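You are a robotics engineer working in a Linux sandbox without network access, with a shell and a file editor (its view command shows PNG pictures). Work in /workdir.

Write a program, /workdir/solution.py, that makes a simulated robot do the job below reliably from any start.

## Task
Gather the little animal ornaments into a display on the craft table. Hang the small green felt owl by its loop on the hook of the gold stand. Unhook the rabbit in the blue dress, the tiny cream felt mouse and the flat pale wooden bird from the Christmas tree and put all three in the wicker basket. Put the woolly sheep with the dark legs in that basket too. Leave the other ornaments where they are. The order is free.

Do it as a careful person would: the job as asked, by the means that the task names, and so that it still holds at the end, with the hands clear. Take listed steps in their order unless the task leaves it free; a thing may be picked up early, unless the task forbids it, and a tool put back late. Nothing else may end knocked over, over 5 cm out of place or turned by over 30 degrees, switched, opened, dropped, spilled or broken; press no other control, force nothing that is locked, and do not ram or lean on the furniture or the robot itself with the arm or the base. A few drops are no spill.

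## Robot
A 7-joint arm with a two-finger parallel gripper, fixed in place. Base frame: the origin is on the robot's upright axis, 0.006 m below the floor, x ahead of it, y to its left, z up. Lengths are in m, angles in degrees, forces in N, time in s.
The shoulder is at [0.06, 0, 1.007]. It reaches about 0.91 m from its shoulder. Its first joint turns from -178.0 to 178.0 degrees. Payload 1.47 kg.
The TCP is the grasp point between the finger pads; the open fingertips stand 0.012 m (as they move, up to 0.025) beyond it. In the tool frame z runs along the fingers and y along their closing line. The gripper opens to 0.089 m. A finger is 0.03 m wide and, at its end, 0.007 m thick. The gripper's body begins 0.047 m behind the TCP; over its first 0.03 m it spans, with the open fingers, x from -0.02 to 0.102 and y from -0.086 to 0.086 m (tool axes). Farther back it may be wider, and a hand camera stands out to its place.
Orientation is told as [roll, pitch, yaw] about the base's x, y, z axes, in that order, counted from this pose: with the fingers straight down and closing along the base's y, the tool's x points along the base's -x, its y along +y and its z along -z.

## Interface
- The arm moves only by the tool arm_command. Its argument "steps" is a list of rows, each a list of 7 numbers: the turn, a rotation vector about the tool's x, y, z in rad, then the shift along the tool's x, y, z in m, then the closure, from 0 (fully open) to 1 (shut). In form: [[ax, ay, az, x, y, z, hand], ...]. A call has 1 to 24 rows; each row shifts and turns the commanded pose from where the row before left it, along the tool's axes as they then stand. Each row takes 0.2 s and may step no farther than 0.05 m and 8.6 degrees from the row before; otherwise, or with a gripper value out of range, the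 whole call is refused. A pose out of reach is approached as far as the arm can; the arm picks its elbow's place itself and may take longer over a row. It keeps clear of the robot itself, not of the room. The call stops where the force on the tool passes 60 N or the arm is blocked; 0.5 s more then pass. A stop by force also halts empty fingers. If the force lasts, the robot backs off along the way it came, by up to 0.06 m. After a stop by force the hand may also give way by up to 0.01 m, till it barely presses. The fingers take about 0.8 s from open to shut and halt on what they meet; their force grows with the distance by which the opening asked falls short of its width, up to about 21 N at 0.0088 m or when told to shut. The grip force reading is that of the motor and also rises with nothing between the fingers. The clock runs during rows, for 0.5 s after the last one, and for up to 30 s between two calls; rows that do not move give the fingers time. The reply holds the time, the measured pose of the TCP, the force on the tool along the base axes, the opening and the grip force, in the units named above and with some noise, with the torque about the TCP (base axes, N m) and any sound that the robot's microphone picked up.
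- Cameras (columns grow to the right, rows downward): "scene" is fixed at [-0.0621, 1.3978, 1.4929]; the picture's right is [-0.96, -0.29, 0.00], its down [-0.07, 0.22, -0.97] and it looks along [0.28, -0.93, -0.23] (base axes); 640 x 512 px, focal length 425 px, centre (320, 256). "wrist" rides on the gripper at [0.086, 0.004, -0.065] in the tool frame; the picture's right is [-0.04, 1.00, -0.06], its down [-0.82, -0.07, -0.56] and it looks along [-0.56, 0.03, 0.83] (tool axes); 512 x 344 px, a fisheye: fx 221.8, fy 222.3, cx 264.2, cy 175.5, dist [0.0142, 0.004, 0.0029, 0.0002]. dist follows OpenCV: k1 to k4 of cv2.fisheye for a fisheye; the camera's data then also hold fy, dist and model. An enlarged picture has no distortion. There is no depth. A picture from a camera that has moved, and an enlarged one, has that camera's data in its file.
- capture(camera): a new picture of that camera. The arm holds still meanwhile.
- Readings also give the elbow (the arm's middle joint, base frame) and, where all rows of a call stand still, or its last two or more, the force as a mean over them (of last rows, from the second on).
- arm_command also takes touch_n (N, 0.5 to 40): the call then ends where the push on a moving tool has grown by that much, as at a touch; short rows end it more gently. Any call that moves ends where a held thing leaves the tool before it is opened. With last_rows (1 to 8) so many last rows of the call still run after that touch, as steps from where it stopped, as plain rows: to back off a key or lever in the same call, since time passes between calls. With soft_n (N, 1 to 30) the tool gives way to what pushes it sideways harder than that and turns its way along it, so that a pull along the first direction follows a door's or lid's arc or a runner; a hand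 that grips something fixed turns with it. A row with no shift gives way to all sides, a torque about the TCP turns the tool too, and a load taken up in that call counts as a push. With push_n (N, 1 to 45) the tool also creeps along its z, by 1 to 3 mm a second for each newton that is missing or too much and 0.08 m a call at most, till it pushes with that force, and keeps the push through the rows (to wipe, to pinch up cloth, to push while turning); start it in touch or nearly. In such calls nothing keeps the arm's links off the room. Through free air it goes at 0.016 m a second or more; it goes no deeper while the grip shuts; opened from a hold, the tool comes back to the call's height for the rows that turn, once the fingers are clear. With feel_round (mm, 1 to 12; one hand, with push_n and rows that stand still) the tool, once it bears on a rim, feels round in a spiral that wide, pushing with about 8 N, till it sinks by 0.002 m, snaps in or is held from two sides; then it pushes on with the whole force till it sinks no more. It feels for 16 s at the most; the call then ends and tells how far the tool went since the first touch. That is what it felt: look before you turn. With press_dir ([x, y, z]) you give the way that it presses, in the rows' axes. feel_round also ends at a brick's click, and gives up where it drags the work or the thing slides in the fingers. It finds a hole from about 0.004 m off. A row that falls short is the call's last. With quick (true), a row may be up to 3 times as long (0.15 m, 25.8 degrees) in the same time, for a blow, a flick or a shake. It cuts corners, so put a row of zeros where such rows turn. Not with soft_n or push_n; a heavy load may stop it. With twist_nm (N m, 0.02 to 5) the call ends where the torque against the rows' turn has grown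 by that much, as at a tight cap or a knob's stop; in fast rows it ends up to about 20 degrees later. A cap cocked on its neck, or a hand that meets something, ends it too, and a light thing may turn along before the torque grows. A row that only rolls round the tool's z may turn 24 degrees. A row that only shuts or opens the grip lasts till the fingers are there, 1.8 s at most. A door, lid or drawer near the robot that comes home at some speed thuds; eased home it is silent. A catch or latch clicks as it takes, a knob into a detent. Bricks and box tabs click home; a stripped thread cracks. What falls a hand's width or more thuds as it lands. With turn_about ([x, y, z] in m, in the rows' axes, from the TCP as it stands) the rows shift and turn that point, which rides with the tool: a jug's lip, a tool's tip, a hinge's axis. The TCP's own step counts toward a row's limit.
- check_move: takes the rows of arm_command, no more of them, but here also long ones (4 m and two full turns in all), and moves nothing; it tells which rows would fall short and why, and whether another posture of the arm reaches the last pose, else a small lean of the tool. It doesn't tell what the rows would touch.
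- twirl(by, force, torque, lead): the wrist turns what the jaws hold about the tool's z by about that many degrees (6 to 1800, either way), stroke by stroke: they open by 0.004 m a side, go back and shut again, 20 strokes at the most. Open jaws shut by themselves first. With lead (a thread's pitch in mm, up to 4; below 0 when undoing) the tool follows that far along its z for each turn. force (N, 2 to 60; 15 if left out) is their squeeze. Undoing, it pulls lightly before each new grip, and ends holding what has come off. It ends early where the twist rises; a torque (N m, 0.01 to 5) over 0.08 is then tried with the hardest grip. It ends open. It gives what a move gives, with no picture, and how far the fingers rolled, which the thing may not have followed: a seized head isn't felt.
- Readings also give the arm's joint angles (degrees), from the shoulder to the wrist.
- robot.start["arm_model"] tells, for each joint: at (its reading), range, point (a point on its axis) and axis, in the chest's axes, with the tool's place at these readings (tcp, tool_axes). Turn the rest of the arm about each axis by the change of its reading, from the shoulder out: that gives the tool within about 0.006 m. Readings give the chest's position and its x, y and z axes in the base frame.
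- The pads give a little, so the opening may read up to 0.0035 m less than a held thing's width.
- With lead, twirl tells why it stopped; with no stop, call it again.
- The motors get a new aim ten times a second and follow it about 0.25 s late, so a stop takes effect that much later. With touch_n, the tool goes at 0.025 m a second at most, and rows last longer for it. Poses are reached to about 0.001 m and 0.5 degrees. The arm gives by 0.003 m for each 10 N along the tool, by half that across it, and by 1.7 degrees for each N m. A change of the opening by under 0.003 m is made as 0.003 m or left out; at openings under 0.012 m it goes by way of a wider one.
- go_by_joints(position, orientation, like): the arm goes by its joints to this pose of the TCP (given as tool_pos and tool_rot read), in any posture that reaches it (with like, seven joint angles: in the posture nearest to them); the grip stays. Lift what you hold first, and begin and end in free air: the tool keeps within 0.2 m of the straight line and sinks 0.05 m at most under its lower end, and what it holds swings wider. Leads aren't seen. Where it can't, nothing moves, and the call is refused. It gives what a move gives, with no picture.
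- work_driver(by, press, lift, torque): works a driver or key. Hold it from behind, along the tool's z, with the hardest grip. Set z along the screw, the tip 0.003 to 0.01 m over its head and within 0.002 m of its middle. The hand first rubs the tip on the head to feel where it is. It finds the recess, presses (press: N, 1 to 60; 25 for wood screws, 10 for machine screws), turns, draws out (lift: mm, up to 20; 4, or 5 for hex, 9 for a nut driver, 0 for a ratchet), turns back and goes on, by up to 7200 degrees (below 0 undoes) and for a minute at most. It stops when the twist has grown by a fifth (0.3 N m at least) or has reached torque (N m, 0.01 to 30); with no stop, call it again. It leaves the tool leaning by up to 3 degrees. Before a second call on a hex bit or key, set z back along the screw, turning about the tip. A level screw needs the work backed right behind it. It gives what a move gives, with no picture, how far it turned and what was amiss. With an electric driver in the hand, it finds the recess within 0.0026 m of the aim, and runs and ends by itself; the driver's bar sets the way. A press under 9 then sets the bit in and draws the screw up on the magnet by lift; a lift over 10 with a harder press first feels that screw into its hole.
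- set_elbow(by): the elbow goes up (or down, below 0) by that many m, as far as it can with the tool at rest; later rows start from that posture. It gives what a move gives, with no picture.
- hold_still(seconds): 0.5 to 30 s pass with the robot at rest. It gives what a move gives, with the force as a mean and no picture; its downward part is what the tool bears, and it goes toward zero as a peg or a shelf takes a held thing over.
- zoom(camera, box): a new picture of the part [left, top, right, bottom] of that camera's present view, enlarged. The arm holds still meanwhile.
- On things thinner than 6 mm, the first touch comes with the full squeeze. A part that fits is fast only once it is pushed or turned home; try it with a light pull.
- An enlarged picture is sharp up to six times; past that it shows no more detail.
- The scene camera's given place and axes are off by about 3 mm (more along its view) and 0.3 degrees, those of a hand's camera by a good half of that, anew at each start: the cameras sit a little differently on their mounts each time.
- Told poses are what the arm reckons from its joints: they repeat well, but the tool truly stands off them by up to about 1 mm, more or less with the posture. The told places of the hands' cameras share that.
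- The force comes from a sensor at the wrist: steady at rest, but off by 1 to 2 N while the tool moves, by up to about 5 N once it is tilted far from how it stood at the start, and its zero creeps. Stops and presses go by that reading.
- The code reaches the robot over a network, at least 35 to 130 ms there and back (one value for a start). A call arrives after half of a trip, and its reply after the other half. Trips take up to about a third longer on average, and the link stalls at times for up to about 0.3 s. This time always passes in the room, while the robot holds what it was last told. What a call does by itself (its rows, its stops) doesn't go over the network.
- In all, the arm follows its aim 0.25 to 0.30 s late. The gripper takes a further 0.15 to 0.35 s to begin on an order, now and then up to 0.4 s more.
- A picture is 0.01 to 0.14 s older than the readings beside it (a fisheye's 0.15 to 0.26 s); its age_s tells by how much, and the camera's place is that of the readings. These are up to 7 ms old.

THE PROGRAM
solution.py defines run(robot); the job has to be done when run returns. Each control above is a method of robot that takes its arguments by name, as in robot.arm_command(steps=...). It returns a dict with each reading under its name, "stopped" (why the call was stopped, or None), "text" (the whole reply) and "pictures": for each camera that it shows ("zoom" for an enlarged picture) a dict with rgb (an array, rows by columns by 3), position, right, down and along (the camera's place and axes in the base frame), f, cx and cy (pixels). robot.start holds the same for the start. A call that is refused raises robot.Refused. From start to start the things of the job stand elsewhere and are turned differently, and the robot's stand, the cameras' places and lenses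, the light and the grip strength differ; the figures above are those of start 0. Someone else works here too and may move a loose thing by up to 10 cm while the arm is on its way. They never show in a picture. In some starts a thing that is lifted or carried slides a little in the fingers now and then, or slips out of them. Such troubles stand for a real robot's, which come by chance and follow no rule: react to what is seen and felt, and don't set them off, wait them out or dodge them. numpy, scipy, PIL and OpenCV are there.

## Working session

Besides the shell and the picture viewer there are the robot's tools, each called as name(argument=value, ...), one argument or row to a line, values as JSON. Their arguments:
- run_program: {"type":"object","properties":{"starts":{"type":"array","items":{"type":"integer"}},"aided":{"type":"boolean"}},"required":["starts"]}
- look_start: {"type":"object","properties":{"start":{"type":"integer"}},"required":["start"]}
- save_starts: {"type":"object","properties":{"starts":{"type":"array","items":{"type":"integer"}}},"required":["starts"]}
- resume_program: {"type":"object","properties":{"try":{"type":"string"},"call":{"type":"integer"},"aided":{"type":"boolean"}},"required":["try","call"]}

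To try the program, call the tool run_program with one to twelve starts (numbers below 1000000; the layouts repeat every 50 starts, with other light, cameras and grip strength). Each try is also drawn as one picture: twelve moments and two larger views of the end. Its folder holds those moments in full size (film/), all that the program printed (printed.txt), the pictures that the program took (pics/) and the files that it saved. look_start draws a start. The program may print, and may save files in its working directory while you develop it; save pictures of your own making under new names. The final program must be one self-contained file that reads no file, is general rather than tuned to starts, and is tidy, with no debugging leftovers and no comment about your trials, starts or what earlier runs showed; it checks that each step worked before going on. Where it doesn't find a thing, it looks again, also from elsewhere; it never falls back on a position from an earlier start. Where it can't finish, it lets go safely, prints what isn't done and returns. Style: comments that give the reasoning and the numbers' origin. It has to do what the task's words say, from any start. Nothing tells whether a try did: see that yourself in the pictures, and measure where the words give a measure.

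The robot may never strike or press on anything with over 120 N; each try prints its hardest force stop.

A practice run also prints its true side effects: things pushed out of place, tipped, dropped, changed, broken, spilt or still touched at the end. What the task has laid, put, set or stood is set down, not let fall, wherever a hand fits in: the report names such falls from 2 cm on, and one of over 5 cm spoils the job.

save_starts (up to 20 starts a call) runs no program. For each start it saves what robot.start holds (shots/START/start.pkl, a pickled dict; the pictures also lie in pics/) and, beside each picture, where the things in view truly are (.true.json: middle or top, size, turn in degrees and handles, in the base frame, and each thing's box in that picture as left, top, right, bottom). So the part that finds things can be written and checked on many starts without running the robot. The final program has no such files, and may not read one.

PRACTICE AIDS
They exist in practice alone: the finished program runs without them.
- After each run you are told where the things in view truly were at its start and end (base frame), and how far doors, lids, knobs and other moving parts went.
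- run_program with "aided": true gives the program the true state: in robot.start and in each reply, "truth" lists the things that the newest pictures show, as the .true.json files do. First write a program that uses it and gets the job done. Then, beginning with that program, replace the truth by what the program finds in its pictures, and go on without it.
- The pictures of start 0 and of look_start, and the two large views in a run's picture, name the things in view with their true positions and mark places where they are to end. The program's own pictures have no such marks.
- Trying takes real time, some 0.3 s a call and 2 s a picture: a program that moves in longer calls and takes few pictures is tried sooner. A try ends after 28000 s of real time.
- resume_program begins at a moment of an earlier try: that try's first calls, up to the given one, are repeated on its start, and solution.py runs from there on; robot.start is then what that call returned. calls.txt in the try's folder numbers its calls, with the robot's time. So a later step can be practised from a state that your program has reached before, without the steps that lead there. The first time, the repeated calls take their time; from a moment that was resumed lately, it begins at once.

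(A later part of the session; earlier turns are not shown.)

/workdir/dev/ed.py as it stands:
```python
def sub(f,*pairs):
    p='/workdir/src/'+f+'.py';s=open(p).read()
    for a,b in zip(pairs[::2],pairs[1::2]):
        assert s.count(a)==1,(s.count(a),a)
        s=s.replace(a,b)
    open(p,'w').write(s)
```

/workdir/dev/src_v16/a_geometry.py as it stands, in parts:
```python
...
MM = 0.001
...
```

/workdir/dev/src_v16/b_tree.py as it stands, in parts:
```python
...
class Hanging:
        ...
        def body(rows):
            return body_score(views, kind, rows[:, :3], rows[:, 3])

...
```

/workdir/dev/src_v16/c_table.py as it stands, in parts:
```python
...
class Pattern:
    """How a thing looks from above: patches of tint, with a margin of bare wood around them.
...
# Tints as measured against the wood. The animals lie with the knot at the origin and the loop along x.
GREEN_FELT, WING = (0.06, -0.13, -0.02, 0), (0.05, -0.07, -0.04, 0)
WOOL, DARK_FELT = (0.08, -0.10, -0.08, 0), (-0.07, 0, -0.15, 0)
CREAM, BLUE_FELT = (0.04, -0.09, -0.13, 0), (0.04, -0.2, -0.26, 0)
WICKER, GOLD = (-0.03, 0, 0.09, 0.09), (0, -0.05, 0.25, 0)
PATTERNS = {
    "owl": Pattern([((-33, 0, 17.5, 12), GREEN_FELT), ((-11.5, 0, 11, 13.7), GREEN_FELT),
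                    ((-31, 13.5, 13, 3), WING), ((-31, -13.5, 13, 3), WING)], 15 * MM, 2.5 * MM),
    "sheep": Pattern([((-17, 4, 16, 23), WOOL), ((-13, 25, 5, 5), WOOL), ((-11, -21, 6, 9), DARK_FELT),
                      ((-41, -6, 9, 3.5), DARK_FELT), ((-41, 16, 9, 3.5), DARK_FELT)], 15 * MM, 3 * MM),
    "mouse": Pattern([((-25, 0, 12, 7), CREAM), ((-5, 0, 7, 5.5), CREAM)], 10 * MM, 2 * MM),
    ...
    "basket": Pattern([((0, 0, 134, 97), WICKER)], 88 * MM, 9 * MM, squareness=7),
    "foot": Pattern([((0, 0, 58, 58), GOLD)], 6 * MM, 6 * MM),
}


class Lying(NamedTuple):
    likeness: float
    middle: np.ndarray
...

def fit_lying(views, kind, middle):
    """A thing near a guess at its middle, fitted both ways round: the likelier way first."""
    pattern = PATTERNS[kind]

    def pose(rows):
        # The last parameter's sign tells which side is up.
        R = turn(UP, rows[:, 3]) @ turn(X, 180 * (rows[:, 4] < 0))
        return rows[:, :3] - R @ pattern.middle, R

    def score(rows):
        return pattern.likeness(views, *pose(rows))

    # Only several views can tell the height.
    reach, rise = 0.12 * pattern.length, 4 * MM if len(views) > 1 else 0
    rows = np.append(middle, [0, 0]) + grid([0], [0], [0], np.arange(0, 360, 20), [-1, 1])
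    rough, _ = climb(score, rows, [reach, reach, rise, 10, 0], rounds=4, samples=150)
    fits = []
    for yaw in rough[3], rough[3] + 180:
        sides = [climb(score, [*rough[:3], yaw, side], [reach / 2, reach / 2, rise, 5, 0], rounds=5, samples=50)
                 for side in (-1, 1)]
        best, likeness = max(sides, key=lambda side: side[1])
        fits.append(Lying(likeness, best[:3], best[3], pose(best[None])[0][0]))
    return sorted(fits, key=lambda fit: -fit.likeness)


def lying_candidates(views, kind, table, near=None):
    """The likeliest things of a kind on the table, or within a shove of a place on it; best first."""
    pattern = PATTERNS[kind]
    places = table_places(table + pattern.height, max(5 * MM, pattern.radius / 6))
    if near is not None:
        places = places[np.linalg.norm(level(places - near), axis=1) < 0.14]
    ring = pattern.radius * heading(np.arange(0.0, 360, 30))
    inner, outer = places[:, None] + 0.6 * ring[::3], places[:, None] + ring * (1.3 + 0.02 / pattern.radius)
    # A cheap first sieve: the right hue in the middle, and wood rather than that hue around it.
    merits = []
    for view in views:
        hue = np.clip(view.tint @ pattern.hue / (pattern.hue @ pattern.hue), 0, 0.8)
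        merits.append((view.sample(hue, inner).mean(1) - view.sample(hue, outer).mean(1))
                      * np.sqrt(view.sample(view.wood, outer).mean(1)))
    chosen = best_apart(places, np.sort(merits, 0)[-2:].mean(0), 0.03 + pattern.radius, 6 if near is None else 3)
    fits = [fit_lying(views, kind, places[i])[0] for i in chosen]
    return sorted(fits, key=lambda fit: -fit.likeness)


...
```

```bash
cd /workdir; cat src/d_owl.py src/e_arm.py src/f_room.py
```

```text
# ----------------------------------------------------------------------------
# Seeing a loop, on the table or in the hand
# ----------------------------------------------------------------------------


class LoopView(View):
    """A picture in which to look for cord.

    With an earlier view from the same fixed camera, only what has changed since is kept.
    """

    def __init__(self, picture, before=None):
        super().__init__(picture)
        self.marks = (self.tones() - (before.tones() if before else 0)) * [1, 2, 2]

    def cord(self, points, directions):
        """Evidence (0..1) for a line that differs from both its sides in the same way."""
        aside = CORD * unit(np.cross(points - self.eye, directions) + 1e-9)
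        middle, left, right = (self.sample(self.marks, points + k * aside) for k in (0, 1, -1))
        return np.tanh(np.sqrt(((middle - left) * (middle - right)).sum(-1).clip(0)) / 0.4)


class Loop(NamedTuple):
    knot: np.ndarray
    axes: np.ndarray
    seen: np.ndarray  # how much of the cord each view shows

    def moved(self, position, axes):
        """The loop in the base frame, if it was told in a frame with this pose."""
        return self._replace(knot=position + axes @ self.knot, axes=axes @ self.axes)

    def relative(self, position, axes):
        """The reverse of `moved`."""
        return self.moved(-axes.T @ position, axes.T)

    def centred(self):
        """The loop (in the tool's frame) once the pads have squared its animal up between them."""
        knot, up = self.knot * [1, 0, 1], unit(self.axes[:, 2] * [1, 0, 1])
        return self._replace(knot=knot, axes=np.column_stack([Y, np.cross(up, Y), up]))


def fit_loop(views, knot, axes, reach, tilts=(0,), rolls=(0,)):
    """A loop near a guess: within a reach (mm, along its own axes), tilted in its plane or rolled."""
    points, directions = along_polyline(LOOP, 3 * MM)

    def pose(rows):
        R = axes @ turn(X, rows[:, 3]) @ turn(Y, rows[:, 4]) @ turn(UP, rows[:, 5])
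        return knot + (LOOP_MIDDLE + rows[:, :3]) @ axes.T - R @ LOOP_MIDDLE, R

    def seen(rows):
        knots, R = pose(rows)
        cord = placed(points, knots, R), placed(directions, 0 * knots, R)
        return np.array([view.cord(*cord).mean(1) for view in views])

    def score(rows):
        # A slight pull to the guess settles what the pictures leave open. Lines beyond the reach
        # belong to the room.
        pull = 0.03 * np.linalg.norm(rows / [0.01, 0.01, 0.01, 30, 30, 90], axis=1)
        return seen(rows).mean(0) - pull - (np.abs(rows[:, :3]) / MM > np.add(reach, 0.5)).any(1)

    rows = grid(*(MM * np.arange(-far, far + 0.1, 1.5) for far in reach), tilts, [0], rolls)
    best, _ = climb(score, rows[np.argsort(-score(rows))[:30]], [1.5 * MM] * 3 + [6] * 3, rounds=14)
    (knot_found,), (axes_found,) = pose(best[None])
    return Loop(knot_found, axes_found, seen(best[None])[:, 0])


def lying_loop(views, thing):
    """The loop of a lying animal, on edge, flat or anywhere between."""
    on_edge = np.column_stack([heading(thing.yaw + 90), UP, heading(thing.yaw)])
    return fit_loop(views, thing.origin, on_edge, (6, 9, 6), rolls=np.arange(-90, 90, 15))


def cord_on_rod(view, stand):
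    """How far behind the bend a cord crosses in front of the gold rod; None if there is none.

    Anywhere else a loop seen edge on is too like the upright lines of the room behind it.
    """
    rod = along_polyline(stand.foot + ROD[:3] @ turn(UP, stand.yaw).T, 0.25 * MM)[0][12:]
    lines = rod + MM * np.arange(-10, 10, 0.5)[:, None, None] * UP
    # The rod shows within a few millimetres of where it was measured; only its yellowest 3 mm are used.
    lines = lines[np.argsort(view.sample(view.gold, lines).mean(1))[-6:]]
    breaks = line_contrast(view, -view.gold, lines, UP, 1.3 * CORD).mean(0)
    # Cord is less yellow than the rod by 0.3 or more, and the rod's own shine by a tenth of that.
    return (stand.bend - rod[np.argmax(breaks)]) @ stand.out if breaks.max() > 0.12 else None


# ----------------------------------------------------------------------------
# The arm
# ----------------------------------------------------------------------------

SHOULDER = np.array([0.06, 0, 1.007])
FINGERS_DOWN = np.diag([-1.0, 1, -1])  # the pose from which the robot counts roll, pitch and yaw
HAND, WRIST_ASIDE = 0.247, 0.076  # from the wrist to the TCP by the arm's model, along the tool and across it
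REACH = 0.63  # from shoulder to wrist; by the arm's model it is fully stretched at 0.649
FOLDED = 0.33  # the camera's least distance out from the shoulder over the table; the elbow is shut at 0.25
ROLL = 150  # degrees to either side; the last joint ends at 175, and a drifting elbow uses up some
WIDEST = 0.089
THINNEST = 2 * MM  # the bird's plate reads over twice that, empty fingers 0
TOUCH = 3.0  # N; the force reading is off by up to 2 N while the tool moves


class Trouble(Exception):
    """A step did not work; the text tells what was seen or felt."""


class Slipped(Trouble):
    """The thing that was carried is no longer between the pads."""


class FellShort(Trouble):
    """The arm did not get to a pose."""


def polar(degrees, radius, height):
    return level(SHOULDER) + radius * heading(degrees) + height * UP


def azimuth(point):
    return bearing(point - SHOULDER)


def radial(point):
    return np.linalg.norm(level(point - SHOULDER), axis=-1)


def aim(yaw, pitch):
    """Tool axes for fingers that point along a bearing, pitched down, with the camera on top."""
    return turn(UP, yaw) @ turn(Y, pitch) @ np.column_stack([UP, -Y, X])


def roll(position, axes):
    """How far the wrist is rolled from the middle of its range, where the fingers close across the arm's plane."""
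    across = heading(azimuth(position) - 90) @ axes
    return np.degrees(np.arctan2(across[..., 0], across[..., 1]))


def fingertips(gap):
    """How far the fingertips stand beyond the TCP: they swing on 55 mm links."""
    return np.sqrt(0.055**2 - (gap / 2 - 0.009)**2) - 0.030


def stretch(position, axes):
    """How far the wrist gets from the shoulder."""
    behind = position - HAND * axes[..., 2] - SHOULDER
    along = (behind * axes[..., 2]).sum(-1)
    return np.hypot(along, np.linalg.norm(np.cross(behind, axes[..., 2]), axis=-1) - WRIST_ASIDE)


def within_reach(position, axes, pivot=None):
    """The axes, with the fingers raised (outward, or about a pivot) as far as it takes to get there."""
    pivot = heading(azimuth(position) - 90) if pivot is None else pivot
    leaned = turn(pivot, np.arange(0, 50, 2)) @ axes
    return leaned[np.argmin(np.maximum(stretch(position, leaned), REACH))]


class Arm:
    """Checked moves and aimed pictures."""

    def __init__(self, robot):
        self.robot, self.closure = robot, 0.0
        self.carrying, self.hard_stops, self.dodges = False, 0, 0
        self.way_out = []  # poses that lead back to free air, the nearest last
        self.lenses = {camera: self.picture(camera=camera) for camera in ("wrist", "scene")}
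        self.note(robot.start)
        wrist = View(self.lenses["wrist"])
        self.camera = self.axes.T @ (wrist.eye - self.position)
        self.camera_axes = self.axes.T @ wrist.axes

    def call(self, control, **arguments):
        try:
            return getattr(self.robot, control)(**arguments)
        except self.robot.Refused as refusal:
            raise Trouble(f"{control} was refused: {refusal}") from None

    def note(self, reply):
        """Take over a reply's readings; tell why the call stopped, if it did."""
        self.position = np.array(reply["tool_pos"])
        self.axes = Rotation.from_euler("xyz", reply["tool_rot"], degrees=True).as_matrix() @ FINGERS_DOWN
        self.gap, self.joints = reply["finger_gap"], np.array(reply["joint angles"])
        self.force = np.array(reply["ft_force"])
        if self.carrying and self.gap < THINNEST:
            self.carrying = False
            raise Slipped("it slipped from the fingers")
        return reply["stopped"] or ""

    def follow(self, path, axes, step=0.04, touch=None):
        """Go along path(0..1) while turning to the axes. False if a touch ended the move."""
        spin = Rotation.from_matrix(self.axes.T @ axes).as_rotvec()
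        longest = max(distance(path(t), path(t + 0.05)) for t in np.arange(0, 0.99, 0.05)) / 0.05
        count = int(np.ceil(max(longest / step, angle_between(self.axes, axes) / 8, 1)))
        rows = []
        for i in range(count):
            now = self.axes @ Rotation.from_rotvec(spin * i / count).as_matrix()
            shift = now.T @ (path((i + 1) / count) - path(i / count))
            rows.append([*(spin / count).tolist(), *shift.tolist(), self.closure])
        options = {"touch_n": touch} if touch else {}
        for first in range(0, count, 24):
            stopped = self.note(self.call("arm_command", steps=rows[first:first + 24], **options))
            if "as much as was asked" in stopped:
                return False
            if "left the tool" in stopped:
                # Once the fingers have followed up, their gap tells whether it is gone or has only slid.
                self.wait(1)
            elif "near the robot's body" in stopped and self.dodges < 8:
                self.dodges += 1
                self.raise_elbow(-0.02)  # it has drifted toward the robot's mast, and swings clear as it sinks
            elif stopped:
                self.hard_stops += 1
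                raise Trouble(stopped)
            if stopped:
                done = min(np.linspace(0, 1, 101), key=lambda t: distance(path(t), self.position))
                miss = self.position - path(done)
                return self.follow(lambda t: path(done + t * (1 - done)) + (1 - t) * miss, axes, step, touch)
        # A pose out of reach does not count as a stop. A twig's pull alone holds the arm back by less.
        if distance(self.position, path(1)) > 0.015 or angle_between(self.axes, axes) > 5:
            raise FellShort("the arm fell short of a pose")
        return True

    def move(self, position, axes=None, step=0.04, touch=None):
        """Go in a straight line."""
        start = self.position
        return self.follow(lambda t: start + t * (position - start), self.axes if axes is None else axes,
                           step, touch)

    def feel(self, position, axes=None):
        """Go slowly in a straight line; False if the tool touched something on the way."""
        return self.move(position, axes, step=5 * MM, touch=TOUCH)

    def stroke(self, shift):
        """Go slowly sideways, with the fingertips kept lightly on what they touch."""
        row = [0, 0, 0, *(self.axes.T @ shift / 24).tolist(), self.closure]
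        self.note(self.call("arm_command", steps=[row] * 24, push_n=TOUCH))

    def swing(self, position, axes, step=0.04, touch=None):
        """Go on an arc about the shoulder, which keeps the wrist away from the robot's body."""
        start, end = (np.array([azimuth(p), radial(p), p[2]]) for p in (self.position, position))
        rolled = roll(position, axes) - roll(self.position, self.axes)
        if abs(rolled) > 100:
            # Go in halves: the shortest turn might lead through the end of the wrist's range.
            half = (end - start) / 2
            halfway = polar(*(start + half)), turn(UP, half[0]) @ self.axes @ turn(UP, rolled / 2)
            return self.swing(*halfway, step, touch) and self.swing(position, axes, step, touch)
        return self.follow(lambda t: polar(*(start + t * (end - start))), within_reach(position, axes), step, touch)

    def mark_way_out(self):
        self.way_out.append((self.position, self.axes))

    def back_out(self, keep=0):
        """Go back through the marked poses, all but the first few."""
        while len(self.way_out) > keep:
            self.move(*self.way_out.pop(), step=0.012)

    def grip(self, gap):
        self.carrying = False
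        self.closure = float(np.clip(1 - gap / WIDEST, 0, 1))
        self.note(self.call("arm_command", steps=[[0] * 6 + [self.closure]] * 3))

    def take(self):
        """Shut the fingers fully: plush keeps giving, and would work loose from any fixed opening."""
        self.grip(0)
        self.wait(0.5)
        if self.gap < THINNEST:
            raise Trouble("the fingers shut on nothing")
        self.carrying = True

    def let_go(self, gap):
        """Open in stages, so that the squeezed felt does not spring away."""
        for stage in np.linspace(self.gap, gap, 4)[1:]:
            self.grip(stage)

    def wait(self, seconds):
        self.note(self.call("hold_still", seconds=seconds))

    def raise_elbow(self, by):
        self.note(self.call("set_elbow", by=by))

    def flipped(self):
        """Whether the wrist has passed through straight, as it may in a low, level reach."""
        return self.joints[5] < 0

    def unflip(self):
        """Bend a flipped wrist back about its own joint; a long move would wind it up."""
        if self.flipped():
            # First to the height of a level forearm, and back, since the hand swings out as it straightens.
            # Any farther back, the elbow would get to the robot's mast.
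            self.move(polar(azimuth(self.position), radial(self.position) - 0.05, 1.38))
        if self.flipped():
            link, by = self.axes @ turn(UP, -self.joints[6]), self.joints[5] - 20
            joint, lever = link[:, 1], link @ [WRIST_ASIDE, 0, HAND]
            wrist = self.position - lever
            self.follow(lambda t: wrist + turn(joint, t * by) @ lever, turn(joint, by) @ self.axes)

    def untwist(self, position, axes):
        """Take a pose with the rolling joints near their middles; long moves let them wind up."""
        angles = Rotation.from_matrix(axes @ FINGERS_DOWN).as_euler("xyz", degrees=True)
        self.note(self.call("go_by_joints", position=position.tolist(), orientation=angles.tolist(),
                            like=[azimuth(position), -5, 0, 85, 0, 100, 0]))

    def place_camera(self, eye, axes, step=0.04, touch=None):
        return self.swing(eye - axes @ self.camera, axes, step, touch)

    def picture(self, box=None, camera="wrist"):
        if box is None:
            return self.call("capture", camera=camera)["pictures"][camera]
        return self.call("zoom", camera=camera, box=[int(edge) for edge in box])["pictures"]["zoom"]

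    def close_up(self, point, radius, camera="wrist"):
        """An enlarged picture of what lies within a radius of a point."""
        lens = View(self.lenses[camera])
        if camera == "wrist":
            lens.eye, lens.axes = self.position + self.axes @ self.camera, self.axes @ self.camera_axes
        half = min(lens.pixels(radius, point), 110)  # wider boxes come out with too little detail
        middle = np.clip(lens.project(point), half, lens.size - half)
        return self.picture([*(middle - half), *(middle + half)], camera)


# ----------------------------------------------------------------------------
# Room for the hand
# ----------------------------------------------------------------------------

BASKET_FLOOR, BASKET_RIM = 8 * MM, 0.10  # over the table
BASE_HALVES, RIM_HALVES = np.array([[0.112, 0.075], [0.137, 0.1]])  # its outer half length and half width
CLEARANCE = 8 * MM  # about twice the error of the basket's measured place


class Animal(NamedTuple):
    """All in mm, as measured on the things."""
    grip: float  # how far from the knot the pads take it
    width: float  # between the pads, unsqueezed
    span: float  # at its widest, as it lies on the table
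    area: float  # what it hides of the basket's floor from above, in square mm
    balls: list  # its shape, as (place along its length from the knot, radius), from feet to loop


ANIMALS = {
    "sheep": Animal(20, 50, 50, 1250, [(-42, 15), (-20, 22), (15, 15)]),
    "mouse": Animal(25, 18, 25, 450, [(-25, 10), (-5, 7), (17, 15)]),
    "bird": Animal(14, 10, 60, 500, [(-19, 22), (17, 16)]),
    "rabbit": Animal(31, 30, 30, 2500, [(-118, 10), (-88, 21), (-63, 17), (-33, 12), (-13, 9), (17, 16)]),
    "owl": Animal(26, 30, 30, 1100, [(-28, 22), (17, 16)]),
}


def hand_outline(gap):
    """Corners of the fingers, knuckles, body and camera in the tool's frame."""
    knuckles = 0.055 + 0.35 * gap
    return np.vstack([grid([-0.015, 0.015], [-gap / 2 - 0.008, gap / 2 + 0.008], [fingertips(gap)]),
                      grid([-0.02, 0.02], [-knuckles, 0, knuckles], [-0.03, -0.055, -0.077]),
                      grid([-0.04, 0.04], [-0.06, 0, 0.06], [-0.07]),
                      grid([0.05, 0.075, 0.102], [-0.035, 0.035], [-0.047, -0.077])])


def hand_depth(axes, gap):
    """How far the hand reaches down under the TCP."""
    return -(axes[..., 2, :] @ hand_outline(gap).T).min(-1)


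def outside_box(points, halves, corner=0.025):
    """The level distance from a box with rounded corners; negative inside it."""
    beyond = np.abs(points[..., :2]) - halves + corner
    return np.linalg.norm(beyond.clip(0), axis=-1) + beyond.max(-1).clip(None, 0) - corner


def room_in_basket(points):
    """How far points (in the basket's frame) are from its sloping wall, taken a few percent small."""
    halves = [0.095, 0.060] + np.clip(points[..., 2:] / BASKET_RIM, 0, 1) * [0.022, 0.020]
    return np.maximum(-outside_box(points, halves), points[..., 2] - BASKET_RIM)


def room_around_basket(points):
    """The same from outside. The wall is at its widest 15 mm under the top of the plaited rim."""
    halves = BASE_HALVES + ramp(points[..., 2:], 0, BASKET_RIM - 0.015) * (RIM_HALVES - BASE_HALVES)
    return np.maximum(outside_box(points, halves), points[..., 2] - BASKET_RIM)


def basket_frame(basket, table):
    return level(basket.middle) + table * UP, turn(UP, basket.yaw)


def beside_basket(point, basket):
    """How far a point lies outside the basket's rim, and the way that leads away from the wall."""
    points = (point + MM * np.eye(4, 3, -1) - basket.middle) @ turn(UP, basket.yaw)
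    gaps = outside_box(points, RIM_HALVES, corner=0.06)
    return gaps[0], (gaps[1:] - gaps[0]) / MM


def way_up(place, hand, basket):
    """The steepest way up from the table that leads the hand and an animal in it past the basket's leaning wall."""
    ways = UP + np.outer(np.arange(0, 0.41, 0.1), beside_basket(place, basket)[1])
    points = np.vstack([hand, place + 0.035 * heading(np.arange(0.0, 360, 45))])
    swept = points + ways[:, None, None] * np.arange(0.02, BASKET_RIM, 0.01)[:, None, None]
    origin, R = basket_frame(basket, place[2])
    return ways[np.argmax(np.minimum(room_around_basket((swept - origin) @ R).min((1, 2)), CLEARANCE))]


class Grip(NamedTuple):
    position: np.ndarray  # of the TCP, with the fingertips on the table
    axes: np.ndarray
    room: float  # what basket, stand and reach leave it; negative if it does not fit
    way_up: np.ndarray  # to free air, for each metre of rise


def table_grip(place, yaws, gap, basket, foot):
    """A grip at a place on the table, as near as it can be to straight down and to one of {yaw: its cost}."""
    rows = grid(list(yaws), np.arange(-45, 46, 15), np.arange(-40, 41, 10), np.arange(-14, 15, 7))
    axes = aim(rows[:, 0] + rows[:, 1], 90 + rows[:, 2]) @ turn(X, rows[:, 3])
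    places = place + hand_depth(axes, gap)[:, None] * UP
    hand = placed(hand_outline(gap), places, axes)
    origin, R = basket_frame(basket, place[2])
    wrists = level(places - 0.25 * axes[..., 2] - foot.middle)
    beyond, beside, _ = ((places - foot.middle) @ turn(UP, azimuth(place))).T
    room = np.min([room_around_basket((hand - origin) @ R).min(1),
                   np.linalg.norm(level(hand - foot.middle), axis=-1).min(1) - 0.055,  # the stand's foot
                   np.linalg.norm(wrists, axis=-1) - 0.14,  # its hook
                   np.maximum(0.04 - beyond, np.abs(beside) - 0.16),  # the way there, which must not lead under it
                   wrists @ heading(azimuth(foot.middle) + 90) + 0.11,  # the twigs beyond the table's end
                   REACH + 0.012 - stretch(places + 0.05 * UP, axes)], 0)
    rolled = np.abs(roll(place, axes))
    cost = ([yaws[wanted] for wanted in rows[:, 0]] + np.abs(rows[:, 1:]) @ [0.2, 0.1, 0.3]
            + np.where(rolled < ROLL, 0.01 * rolled, np.inf))
    best = np.argmax((np.minimum(room, CLEARANCE) + 10 * np.minimum(room, 0)) / MM - cost)
    return Grip(places[best], axes[best], room[best], way_up(place, hand[best], basket))


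def free_spots(basket, table, taken, balls, gap):
    """Three unlike tool poses that lay a thing on the basket's floor, clear of the wall and of what is taken."""
    rows = grid(np.arange(-0.07, 0.071, 0.01), np.arange(-0.04, 0.041, 0.01), [0, 90, 180, 270], [0, 12, 24])
    rolled = np.abs(wrap(basket.yaw + rows[:, 2] - azimuth(basket.middle)))
    axes = aim(rows[:, 2], 90 - rows[:, 3])
    places = level(rows[:, :3]) + (BASKET_FLOOR + hand_depth(axes, gap))[:, None] * UP
    offsets, radii = balls.T
    middles = placed(np.outer(offsets, X) + [0, 0, 0.008], places, axes)
    origin, R = basket_frame(basket, table)
    room = np.min([room_in_basket(placed(hand_outline(gap), places, axes)).min(1),
                   (room_in_basket(middles) - radii).min(1) + 4 * MM,
                   REACH + 0.012 - stretch(origin + places @ R.T + BASKET_RIM * UP, R @ axes)], 0)
    covered = np.linalg.norm(middles[:, :, None, :2] - taken[:, :2], axis=-1) < radii[:, None] + 8 * MM
    # Room for the hand comes first. Small things go outward, to leave the middle to the long rabbit.
    merit = (np.minimum(room, 0.012) / MM - 0.15 * covered.any(1).sum(1) - 0.005 * rows[:, 3]**2
             + np.abs(middles[:, :-1, :2].mean(1)) @ [40, 30] - np.where(rolled < ROLL, 0.004 * rolled, np.inf))
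    chosen = best_apart(np.hstack([places, middles[:, 0]]), merit, 0.04, 3)
    return [(origin + R @ places[i], R @ axes[i]) for i in chosen]


def taken_floor(view, basket, table):
    """The points of the basket's floor (in its frame) where something brighter and greyer than wicker lies."""
    points = grid(np.arange(-0.11, 0.111, 5 * MM), np.arange(-0.07, 0.071, 5 * MM), [BASKET_FLOOR + 0.01])
    origin, R = basket_frame(basket, table)
    pale = view.sample(view.tones(1.5) @ [1, -1, -2], origin + points @ R.T)
    return points[pale > np.median(pale) + 0.45]  # the weave varies by half as much


def bareness(views, place):
    """The share of bare wood within 6 cm of a place on the table, the nearer parts counting more."""
    offsets = grid(*[np.arange(-0.06, 0.061, 5 * MM)] * 2, [0])
    bare = np.max([view.sample(view.wood, place + offsets) for view in views], 0)
    return np.average(bare, weights=ramp(np.linalg.norm(offsets, axis=1), 0.06, 0))


def bare_spot(view, table, foot):
    """The place with the most bare wood around it, within easy reach and two hand's widths from the stand."""
    places = table_places(table, 0.01)
    bare = view.sample(blur(view.wood, 2), places) > 0.8
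    spots = places[bare & (radial(places) < 0.68) & (np.linalg.norm(places - foot.middle, axis=1) > 0.2)]
    if not len(spots):
        raise Trouble("no bare spot was seen on the table")
    return spots[np.argmax(KDTree(places[~bare]).query(spots)[0])]
```

```bash
cd /workdir; cat src/f_whook.py; cat dev/tail.py; cat dev/x13.py; cat dev/t_1035.py dev/pj.py
```

```text
# ----------------------------------------------------------------------------
# Hanging the owl
# ----------------------------------------------------------------------------

PLAY = 0.01  # how far the rod can get from the loop's middle before it meets the cord


class Hook:
    """The work at the stand's hook, watched by both cameras. Held loops are told in the tool's frame."""

    def __init__(self, arm, stand):
        self.arm, self.stand = arm, stand
        # The way of the loop's middle, over the upturned tip to the level part.
        self.course = np.array([stand.tip + 0.02 * stand.out, stand.tip + 4 * MM * stand.out,
                                stand.bend + 2 * MM * UP, stand.bend - 0.012 * stand.out])
        # The hand's camera sees the loop edge on. The fixed one sees its face, but sits less true
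        # on its mount, so it is aligned on the stand first.
        self.backdrop = TableView(self.scene_picture())
        offset, self.clarity = stand.offset_in(self.backdrop)
        self.offset = stand.refined(self.backdrop, offset)

    def scene_picture(self):
        return self.arm.close_up(self.stand.tip, 0.08, "scene")

    def views(self, middle):
        """Pictures of a place near the hook; the fixed camera's only if the tree does not hide the stand."""
        wrist = LoopView(self.arm.close_up(middle, 0.045))
        if self.clarity < 0.5:
            return [wrist]
        scene = LoopView(self.scene_picture(), self.backdrop)
        scene.eye -= self.offset
        return [wrist, scene]

    def measured(self, loop):
        """The held loop as it sits now: the felt may have slid or turned between the pads."""
        arm = self.arm
        guess = loop.centred().moved(arm.position, arm.axes)
        fit = fit_loop(self.views(guess.knot + guess.axes @ LOOP_MIDDLE), guess.knot, guess.axes, (3, 15, 15),
                       tilts=np.arange(-36, 37, 12))
        # Against something of its own colour the cord hardly shows, and chance lines score up to 0.45.
        return fit.relative(arm.position, arm.axes) if fit.seen.mean() > 0.5 else loop.centred()

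    def holding(self, loop, point):
        """The tool pose that squares the loop to the hook, with its middle at a point."""
        # With the fingers any more level, the wrist would hang as low as the basket's rim.
        out, rows = azimuth(self.stand.tip), grid(np.arange(-35, 36), np.arange(8, 25))
        R = aim(out + rows[:, 0], rows[:, 1])
        square = np.abs(R @ loop.axes[:, 0] @ self.stand.out) + R @ loop.axes[:, 2] @ UP
        R = R[np.argmax(square + 0.3 * R[:, :, 2] @ heading(out))]
        return point - R @ (loop.knot + loop.axes @ LOOP_MIDDLE), R

    def approach(self, loop, table):
        """Turn the owl upright and bring its loop in front of the hook's tip."""
        arm, out = self.arm, azimuth(self.stand.tip)
        place, axes = self.holding(loop, self.stand.tip + 0.025 * self.stand.out)
        # The wrist bends over from down to level only while it stays in the arm's plane.
        arm.swing(polar(out, radial(place) - 0.2, table + 0.16), aim(out, 80))
        arm.raise_elbow(0.1)
        arm.mark_way_out()
        arm.swing(polar(out, radial(place) - 0.15, place[2]), aim(out, 8))
        arm.mark_way_out()
        arm.move(place - 0.08 * axes[:, 2], axes)
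        arm.mark_way_out()
        if not arm.feel(place):
            raise Trouble("the hand met something on its way to the hook")

    def creep(self, position, axes=None):
        """Go so slowly that half the usual touch stands out from the noise: the stand weighs only 3.5 N."""
        return self.arm.move(position, axes, step=MM, touch=TOUCH / 2)

    def lead_over(self, loop):
        """Lead the loop over the tip and along the rod; give it as it sits between the pads."""
        arm, stand = self.arm, self.stand
        shift, clarity = stand.offset_in(TableView(arm.close_up(stand.bend, 0.045)))
        if clarity < 0.4 or np.linalg.norm(shift) > PLAY:
            raise Trouble("the hook is no longer where it was seen")
        loop, lowered = self.measured(loop), 0
        for point in self.course:
            if not self.creep(*self.holding(loop, point - lowered * UP)):
                # The owl's head or the cord has got under the rod, and would lift the stand.
                lowered += PLAY / 2
                arm.move(arm.position - PLAY / 2 * UP)
        return loop

    def thread(self, loop):
        """Bring the loop onto the hook, and lower it until its top bears on the rod."""
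        arm, stand = self.arm, self.stand
        for _ in range(4):
            loop = self.lead_over(loop)
            view = TableView(arm.close_up(stand.bend, 0.045))
            in_front = cord_on_rod(view, stand) is not None
            # Its top is about 13 mm over the rod. Unless the cord shows in front, a first touch may be a mere rub.
            touched = not self.creep(arm.position - 0.013 * arm.axes @ loop.axes[:, 2])
            if (touched and in_front) or not self.creep(arm.position - 0.02 * UP):
                return
            # The next course runs on the side where the rod has passed. The way back leads under the
            # rod: a loop that rubs along it wedges, and swings the stand round.
            self.course += (-PLAY if in_front else PLAY) * unit(view.eye - stand.bend)
            arm.move(arm.position + 0.05 * stand.out, step=0.01)
            arm.move(*self.holding(loop, self.course[0]), step=0.01)
        raise Trouble("the loop did not go over the hook")

    def sliding(self):
        """How far behind the bend the hanging loop has got, if it slides along the rod; None if it stays."""
        places = []
        for seconds in 0.5, 1.5, 6:
            self.arm.wait(seconds)
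            view = TableView(self.arm.close_up(self.stand.bend - 0.03 * self.stand.out, 0.06))
            places.append(cord_on_rod(view, self.stand))
            if places[-1] is None:
                raise Trouble("it was not seen on the hook after letting go")
            if places[-1] - places[0] > 2 * MM:  # twice what a loop at rest seems to move
                return places[-1]
        return None

    def steady(self, place, wrist, short):
        """Stop a sliding owl with the back of the shut fingers, lead it to the bend, and ease away from it.

        The TCP stays so far short of the owl's middle.
        """
        arm, stand = self.arm, self.stand

        def pose(behind, back=short):
            # Level with the owl's middle. The hand turns at the wrist, so the forearm gets no nearer to the tree.
            point = stand.bend - behind * stand.out - 0.05 * UP
            yaw = bearing(point - wrist)
            return point - back * heading(yaw), turn(UP, yaw - bearing(arm.axes[:, 2])) @ arm.axes

        touching = 0.03  # from the middle of the fingers to that of the owl
        # It slides on for some 15 mm until the hand is there; the post stands 0.11 m behind the bend.
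        ahead = min(place + touching + 0.018, 0.08)
        arm.closure = 1.0
        arm.mark_way_out()
        arm.move(*pose(ahead, 0.05))
        if arm.feel(*pose(ahead)) and arm.move(*pose(touching + 5 * MM), step=2 * MM, touch=TOUCH):
            arm.wait(3)
            # The loop only catches if the fingers leave no faster than it slides, 1 to 3 mm a second.
            arm.move(arm.position - 0.015 * stand.out, step=0.25 * MM)
        arm.move(arm.position - 0.05 * arm.axes[:, 2], step=0.01)
        arm.closure = 0.0
        arm.back_out(keep=2)

    def release(self):
        """Let go, and see that the owl hangs. False if it does not come to rest."""
        arm = self.arm
        del arm.way_out[2:]  # the empty hand leaves straight back, not along the rod
        arm.move(arm.position + 2 * MM * UP)
        arm.let_go(0.055)
        wrist = arm.position - HAND * arm.axes[:, 2]
        arm.move(arm.position - 0.1 * arm.axes[:, 2], step=0.012)
        # The rod falls a little toward the post. Whether a sliding loop catches on it again is largely
        # chance, so there are many tries, each with the owl touched at another place than in the last.
        for short in np.tile([0.013, 0.009, 0.017], 13):
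            place = self.sliding()
            if place is None:
                return True
            self.steady(place, wrist, short)
        print("The owl: it hangs, but was not seen to stop sliding along the rod.")
        return False


# ---- development only ----
import sys as _sys, pickle as _pickle, traceback as _tb
np.set_printoptions(precision=3, suppress=True, linewidth=200)
_T = {}
_NAMES = dict(owl='felt owl ornament', sheep='felt sheep ornament', basket='wicker basket', foot='ornament display stand', mouse='felt mouse ornament', rabbit='felt rabbit ornament', bird='wooden bird ornament')
class _Spy:
    def __init__(s, robot):
        s.r = robot; s.start = robot.start; s.Refused = robot.Refused; s.n = 0; s.see(robot.start)
    def see(s, r):
        t = r.get('truth')
        if r.get('tool_pos') is not None: s.last = r
        for x in (t['things'] if isinstance(t, dict) else t or []): _T[x['name']] = x
    def __getattr__(s, name):
        def call(**kw):
            s.n += 1
            st = [f for f in _tb.extract_stack() if f.name not in ('call', 'wait', 'back_out', 'let_go', 'follow', 'move', 'feel', 'creep', '_creep', 'swing', 'grip', 'picture', 'close_up', 'place_camera', '<lambda>', '<dictcomp>', '<listcomp>')][-1]
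            r = getattr(s.r, name)(**kw); s.see(r)
            if name in ('capture', 'zoom'):
                pic = r['pictures']['zoom' if name == 'zoom' else kw['camera']]
                _pickle.dump(dict(pic=pic, truth=_T, p=s.last['tool_pos'], rot=s.last['tool_rot'], gap=s.last['finger_gap']), open(f"{s.n:03d}_{st.name}_{kw['camera'][0]}.pkl", 'wb'))
            else:
                extra = [l for l in r['text'].split('\n') if l.split(':')[0] not in ('t', 'tool_pos', 'tool_rot', 'ft_force', 'ft_torque', 'finger_gap', 'grip_force', 'joint angles', 'elbow', 'chest position', 'chest axes', 'mean force', "joints allow a turn about the tool's z of")]
                _log(s.n, f'{st.name}:{st.lineno}', 't%.0f' % r['t'], np.array(r['tool_pos']), np.array(r['joint angles']).round().astype(int), np.array(r['ft_force']).round(1), r['finger_gap'], r['grip_force'], *[e.replace('the force on the tool changed by as much as was asked', 'TOUCH') for e in extra])
            return r
        return call
def _log(*a): _print(*a, file=_LOG)
_print = print
def print(*a):
    _log('PRINT', *a)
    if len(a) == 1: _print(str(a[0])[:150])
def _watch(cls):
    init = cls.__init__
    def wrapped(self, *a, **k):
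        init(self, *a, **k)
        if not any(f.name.endswith('_candidates') for f in _tb.extract_stack()): _show(self)
    cls.__init__ = wrapped
def _show(f, tag=''): _log('   FIT', type(f).__name__, tag, *[f'{k}={round(float(v), 2) if isinstance(v, (float, np.floating)) else v}' for k, v in (f._asdict() if hasattr(f, '_asdict') else vars(f)).items() if np.size(v) <= 3 and not isinstance(v, list)])
for _n in ('Hanging', 'Stand'):
    if _n in globals(): _watch(globals()[_n])
def _cands(fn):
    def wrapped_candidates(*a, **k):
        c = fn(*a, **k)
        for f in c[:2]: _show(f, f'{a[1] if isinstance(a[1], str) else "far"}/{len(a[0])}')
        return c
    return wrapped_candidates
lying_candidates = _cands(lying_candidates); hanging_candidates = _cands(hanging_candidates)
def _fits(fn):
    def wrapped(*a, **k):
        c = fn(*a, **k)
        if not any(f.name.endswith('_candidates') for f in _tb.extract_stack()):
            _show(*((c[0], f'fit:{a[1]}/{len(a[0])}') if isinstance(c, list) else (c, _tb.extract_stack()[-2].name)))
        return c
    return wrapped
fit_lying = _fits(fit_lying); fit_loop = _fits(fit_loop)
_run = run
def run(robot):
    global _LOG
    _LOG = open('log.txt', 'w', buffering=1)
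    try: _run(_Spy(robot))
    except Exception: _log(_tb.format_exc()); _print(_tb.format_exc()[-300:])

_st = Hook.steady; _N = []
def _steady(self, place, wrist, short):
    _N.append('%.0f' % (1e3 * place)); _st(self, place, wrist, short)
Hook.steady = _steady
_r0 = _run
def _run(robot):
    _r0(robot); _print('steadied', len(_N), *_N[:12])
from pj import *
true=np.array([0.369,0.56,0.778]);ims=[]
for ns in ((641,643),(669,671)):
    pics=[P('121_start1035',n) for n in ns];V=[TableView(p) for p in pics]
    for f in lying_candidates(V,'owl',0.76,true): print(ns,f)
    f=fit_lying(V,'owl',true)[0];print('  at truth',f,[round(fit_lying([v],'owl',f.middle)[0].likeness,2) for v in V],[v.eye for v in V])
    g=np.linspace(-.06,.06,200);Q=(grid(g,g,[0])+f.middle).reshape(200,200,3)
    for v in V:
        t=v.sample(v.tint,Q);ims+=[v.sample(v.rgb,Q)]+[128+600*t[...,k] for k in range(3)]
tile(ims[:8],4)
from data import *
import json
def P(run,n):
    f=glob.glob(f'/workdir/runs/{run}/pics/{n:03d}_*.png')[0];d=json.load(open(f[:-3]+'json'))
    d=d.get('camera',d) if isinstance(d.get('camera'),dict) else d
    d['rgb']=cv2.imread(f)[...,::-1].copy();return d
```

```bash
cd /workdir/dev; cat data.py ed.py; python3 t_1035.py; ls ../runs/121_start1035 ../runs/121_start1031; cat ../runs/121_start1035/printed.txt ../runs/121_start1031/printed.txt ../runs/121_start1027/printed.txt
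```

```text
import glob,pickle,sys,time
for f in sorted(glob.glob('/workdir/src/*.py')): exec(compile(open(f).read(),f,'exec'))
from PIL import Image
np.set_printoptions(precision=2,suppress=True,linewidth=200)
RUNS=sorted(glob.glob('/workdir/runs/008_start*'))+[f'/workdir/runs/007_start{s}' for s in (3,5,19)]
def load(r,n): return View(pickle.load(open(f'{r}/{n}.pkl','rb'))['pic'])
def truth(r):
    T=pickle.load(open(f'{r}/bird2.pkl','rb'))['truth'];rb=T['felt rabbit ornament']
    return T,np.array(rb['centre']),turn(UP,rb['yaw']+90)
def tile(ims,cols,name='m'):
    ims=[np.clip(i if i.ndim==3 else np.dstack([i]*3),0,255).astype(np.uint8) for i in ims]
    h=max(i.shape[0] for i in ims);w=max(i.shape[1] for i in ims)
    W=np.zeros((h*((len(ims)+cols-1)//cols),w*cols,3),np.uint8)
    for k,i in enumerate(ims): W[k//cols*h:k//cols*h+i.shape[0],k%cols*w:k%cols*w+i.shape[1]]=i
    Image.fromarray(W).save(f'/workdir/pics/{name}.png')
def sub(f,*pairs):
    p='/workdir/src/'+f+'.py';s=open(p).read()
    for a,b in zip(pairs[::2],pairs[1::2]):
        assert s.count(a)==1,(s.count(a),a)
        s=s.replace(a,b)
    open(p,'w').write(s)
(641, 643) Lying(likeness=0.4410167336463928, middle=array([0.36, 0.57, 0.78]), yaw=np.float64(125.49368302913165), origin=array([0.34, 0.59, 0.78]))
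(641, 643) Lying(likeness=0.18457424640655518, middle=array([0.27, 0.45, 0.77]), yaw=np.float64(191.47550441474073), origin=array([0.24, 0.45, 0.77]))
(641, 643) Lying(likeness=0.12247613072395325, middle=array([0.45, 0.65, 0.78]), yaw=np.float64(291.8153366104859), origin=array([0.46, 0.63, 0.78]))
  at truth Lying(likeness=0.440518856048584, middle=array([0.36, 0.57, 0.78]), yaw=np.float64(114.42050838466824), origin=array([0.35, 0.59, 0.78])) [0.47, 0.43] [array([0.35, 0.56, 1.  ]), array([0.44, 0.49, 1.  ])]
(669, 671) Lying(likeness=0.4424014389514923, middle=array([0.36, 0.57, 0.78]), yaw=np.float64(115.52910119730934), origin=array([0.35, 0.59, 0.78]))
(669, 671) Lying(likeness=0.18741247057914734, middle=array([0.28, 0.45, 0.79]), yaw=np.float64(207.81966753965165), origin=array([0.26, 0.44, 0.79]))
(669, 671) Lying(likeness=0.12790636718273163, middle=array([0.44, 0.65, 0.79]), yaw=np.float64(283.27778319757476), origin=array([0.45, 0.62, 0.79]))
  at truth Lying(likeness=0.44231972098350525, middle=array([0.36, 0.57, 0.78]), yaw=np.float64(116.20445590327608), origin=array([0.35, 0.59, 0.78])) [0.45, 0.45] [array([0.36, 0.55, 1.  ]), array([0.45, 0.49, 1.  ])]
../runs/121_start1031:
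calls.txt
film
film.png
pics
printed.txt
solution.py

../runs/121_start1035:
calls.txt
film
film.png
pics
printed.txt
solution.py
The owl: it slipped from the fingers.
The owl: it slipped from the fingers.
The owl: the owl was not seen on the table.
The owl: the owl was not seen on the table.
The owl: the owl was not seen on the table.
The owl: the owl was not seen on the table.
The owl: the owl was not seen on the table.
Not done: the owl.
The sheep: it slipped from the fingers.
The sheep: it was not seen in the basket.
The sheep: the fingers did not meet the table where it was seen.
The sheep: the fingers did not meet the table where it was seen.
The sheep: the fingers did not meet the table where it was seen.
The owl: the owl was not seen on the table.
The owl: the owl was not seen on the table.
The owl: the owl was not seen on the table.
The owl: the owl was not seen on the table.
The owl: the owl was not seen on the table.
The owl: the owl was not seen on the table.
The owl: the owl was not seen on the table.
Not done: the owl.
The owl: it slipped from the fingers.
The owl: the owl was not seen on the table.
The owl: the owl was not seen on the table.
The owl: the owl was not seen on the table.
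The owl: the owl was not seen on the table.
The owl: the owl was not seen on the table.
The owl: the owl was not seen on the table.
Not done: the owl.
```

View /workdir/pics/m.png

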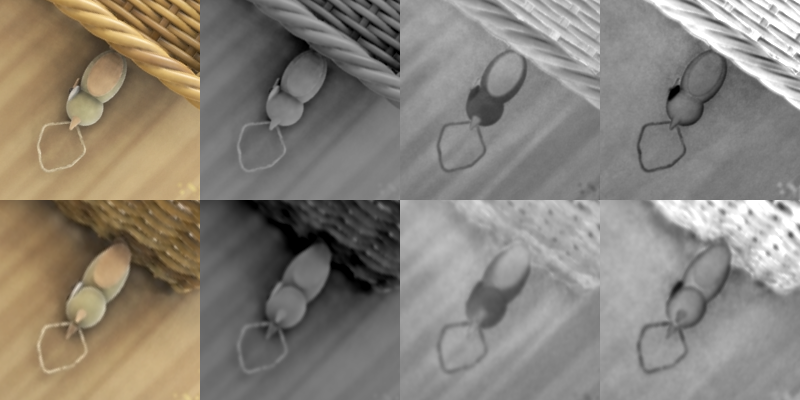

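```bash
cd /workdir/dev; python3 - <<'E'
from ed import *
sub('c_table','''GREEN_FELT, WING = (0.06, -0.13, -0.02, 0), (0.05, -0.07, -0.04, 0)
''','''GREEN_FELT, WING_EDGE, WING = (0.06, -0.13, -0.02, 0), (0.05, -0.07, -0.04, 0), (0.05, 0, -0.02, 0)
''','''((-31, 13.5, 13, 3), WING), ((-31, -13.5, 13, 3), WING)]''','''((-31, 13.5, 13, 3), WING_EDGE), ((-31, -13.5, 13, 3), WING_EDGE)]''',
'''    "foot": Pattern([((0, 0, 58, 58), GOLD)], 6 * MM, 6 * MM),
}
''','''    "foot": Pattern([((0, 0, 58, 58), GOLD)], 6 * MM, 6 * MM),
}
# On its side the owl shows a wing, which is as red as the wood, in place of most of its body.
OWL_SIDE = Pattern([((-33, 0, 17.5, 11), GREEN_FELT), ((-33, 0, 14, 8.5), WING), ((-11.5, 0, 11, 11), GREEN_FELT)],
                   15 * MM, 2.5 * MM)
''',
'''def fit_lying(views, kind, middle):
    """A thing near a guess at its middle, fitted both ways round: the likelier way first."""
    pattern = PATTERNS[kind]

    def pose''','''def fit_pattern(views, pattern, middle):
    """A pattern near a guess at its middle, fitted both ways round: the likelier way first."""

    def pose''',
'''def lying_candidates(''','''def fit_lying(views, kind, middle):
    """Those two fits for a kind of thing, on whichever face it lies."""
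    faces = [PATTERNS[kind], OWL_SIDE] if kind == "owl" else [PATTERNS[kind]]
    return max((fit_pattern(views, face, middle) for face in faces), key=lambda fits: fits[0].likeness)


def lying_candidates(''')
E
python3 t_1035.py; ls ../runs | cut -c1-3 | uniq -c | tail -30 | tr '\n' ' '; ls ../runs/120_start541 | head -80 | tr '\n' ' '; nproc; df -h /workdir | tail -1; ls
```

```text
(641, 643) Lying(likeness=0.4410167336463928, middle=array([0.36, 0.57, 0.78]), yaw=np.float64(125.49368302913165), origin=array([0.34, 0.59, 0.78]))
(641, 643) Lying(likeness=0.18457424640655518, middle=array([0.27, 0.45, 0.77]), yaw=np.float64(191.47550441474073), origin=array([0.24, 0.45, 0.77]))
(641, 643) Lying(likeness=0.12247613072395325, middle=array([0.45, 0.65, 0.78]), yaw=np.float64(291.8153366104859), origin=array([0.46, 0.63, 0.78]))
  at truth Lying(likeness=0.440518856048584, middle=array([0.36, 0.57, 0.78]), yaw=np.float64(114.42050838466824), origin=array([0.35, 0.59, 0.78])) [0.59, 0.43] [array([0.35, 0.56, 1.  ]), array([0.44, 0.49, 1.  ])]
(669, 671) Lying(likeness=0.4424014389514923, middle=array([0.36, 0.57, 0.78]), yaw=np.float64(115.52910119730934), origin=array([0.35, 0.59, 0.78]))
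(669, 671) Lying(likeness=0.18741247057914734, middle=array([0.28, 0.45, 0.79]), yaw=np.float64(207.81966753965165), origin=array([0.26, 0.44, 0.79]))
(669, 671) Lying(likeness=0.12790636718273163, middle=array([0.44, 0.65, 0.79]), yaw=np.float64(283.27778319757476), origin=array([0.45, 0.62, 0.79]))
  at truth Lying(likeness=0.44231972098350525, middle=array([0.36, 0.57, 0.78]), yaw=np.float64(116.20445590327608), origin=array([0.35, 0.59, 0.78])) [0.61, 0.45] [array([0.36, 0.55, 1.  ]), array([0.45, 0.49, 1.  ])]
      1 092       1 093      12 094       8 096       8 097       8 098       1 099       1 100       1 101       1 102       1 103       1 104       1 105       1 106       1 107       1 108       1 109       1 110      12 111       1 112      10 113      10 114       2 115       1 116       6 117      12 118       1 119      12 120      12 121       3 122 001___init___w.pkl 002___init___s.pkl 008_get_bearings_w.pkl 012_survey_table_w.pkl 014_survey_table_w.pkl 016_survey_table_w.pkl 018_survey_table_w.pkl 020_look_at_basket_w.pkl 022_look_at_animal_w.pkl 024_look_at_animal_w.pkl 026_pick_up_w.pkl 035_basket_stayed_w.pkl 046_look_at_basket_w.pkl 051_survey_tree_w.pkl 053_survey_tree_w.pkl 055_survey_tree_w.pkl 057_survey_tree_w.pkl 059_survey_tree_w.pkl 061_survey_tree_w.pkl 063_survey_tree_w.pkl 066_look_at_hanging_w.pkl 068_look_at_hanging_w.pkl 070_look_at_hanging_w.pkl 097_look_at_basket_w.pkl 100_basket_stayed_w.pkl 112_look_at_basket_w.pkl 119_look_at_hanging_w.pkl 121_look_at_hanging_w.pkl 123_look_at_hanging_w.pkl 150_look_at_basket_w.pkl 152_basket_stayed_w.pkl 165_look_at_basket_w.pkl 171_look_at_hanging_w.pkl 173_look_at_hanging_w.pkl 175_look_at_hanging_w.pkl 202_look_at_basket_w.pkl 204_basket_stayed_w.pkl 215_look_at_basket_w.pkl 217_look_at_stand_w.pkl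 219_look_at_stand_w.pkl 221_look_at_stand_w.pkl 222_scene_picture_s.pkl 224_look_at_animal_w.pkl 226_look_at_animal_w.pkl 229_pick_up_w.pkl 242_lead_over_w.pkl 243_views_w.pkl 244_scene_picture_s.pkl 249_thread_w.pkl 258_sliding_w.pkl 260_sliding_w.pkl 262_sliding_w.pkl calls.txt film film.png log.txt pics printed.txt solution.py 2
/dev/vda        252G   19G   63G  23% /
creep.py
data.py
ed.py
ex1.py
ex2.py
ex3.py
ex4.py
fl.py
fl2.py
forces.py
kin.py
lg.sh
lib.py
loops.pk
mont.py
pj.py
pk.py
pp.py
rect.py
scatter.py
sim.py
solution_v14.py
solution_v16.py
src_v1
src_v10
src_v11
src_v12
src_v13
src_v14
src_v15
src_v16
src_v2
src_v3
src_v4
src_v5
src_v6
src_v7
src_v8
src_v9
stay.py
strokes.py
t_1035.py
t_468.py
t_468b.py
t_area.py
t_area2.py
t_ball.py
t_ball2.py
t_ball3.py
t_ball4.py
t_ball5.py
t_beyond.py
t_bk.py
t_bk2.py
t_bk3.py
t_close.py
t_close2.py
t_end.py
t_false.py
t_floor.py
t_floor2.py
t_fr.py
t_frame.py
t_hang.py
t_hang2.py
t_hang3.py
t_hang4.py
t_hook.py
t_hook2.py
t_hue.py
t_ik.py
t_ik2.py
t_j.py
t_j2.py
t_j3.py
t_loop.py
t_lost.py
t_lost2.py
t_miss.py
t_moved.py
t_new.py
t_off.py
t_off2.py
t_off3.py
t_off4.py
t_over.py
t_paper.py
t_ref.py
t_sieve.py
t_sieve2.py
t_sil.py
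t_sil0.py
t_sil2.py
t_sil3.py
t_slide.py
t_st.py
t_stats.py
t_tab0.py
t_tab1.py
t_tab2.py
t_tab3.py
t_tab4.py
t_thread.py
t_top0.py
t_top1.py
t_top2.py
t_top3.py
t_tree.py
t_unhook.py
t_wrist.py
tail.py
tr.py
tri1.py
tri2.py
x1.py
x10.py
x11.py
x12.py
x13.py
x14.py
x15.py
x16.py
x2.py
x3.py
x4.py
x5.py
x6.py
x7.py
x8.py
x9.py
xo.py
```

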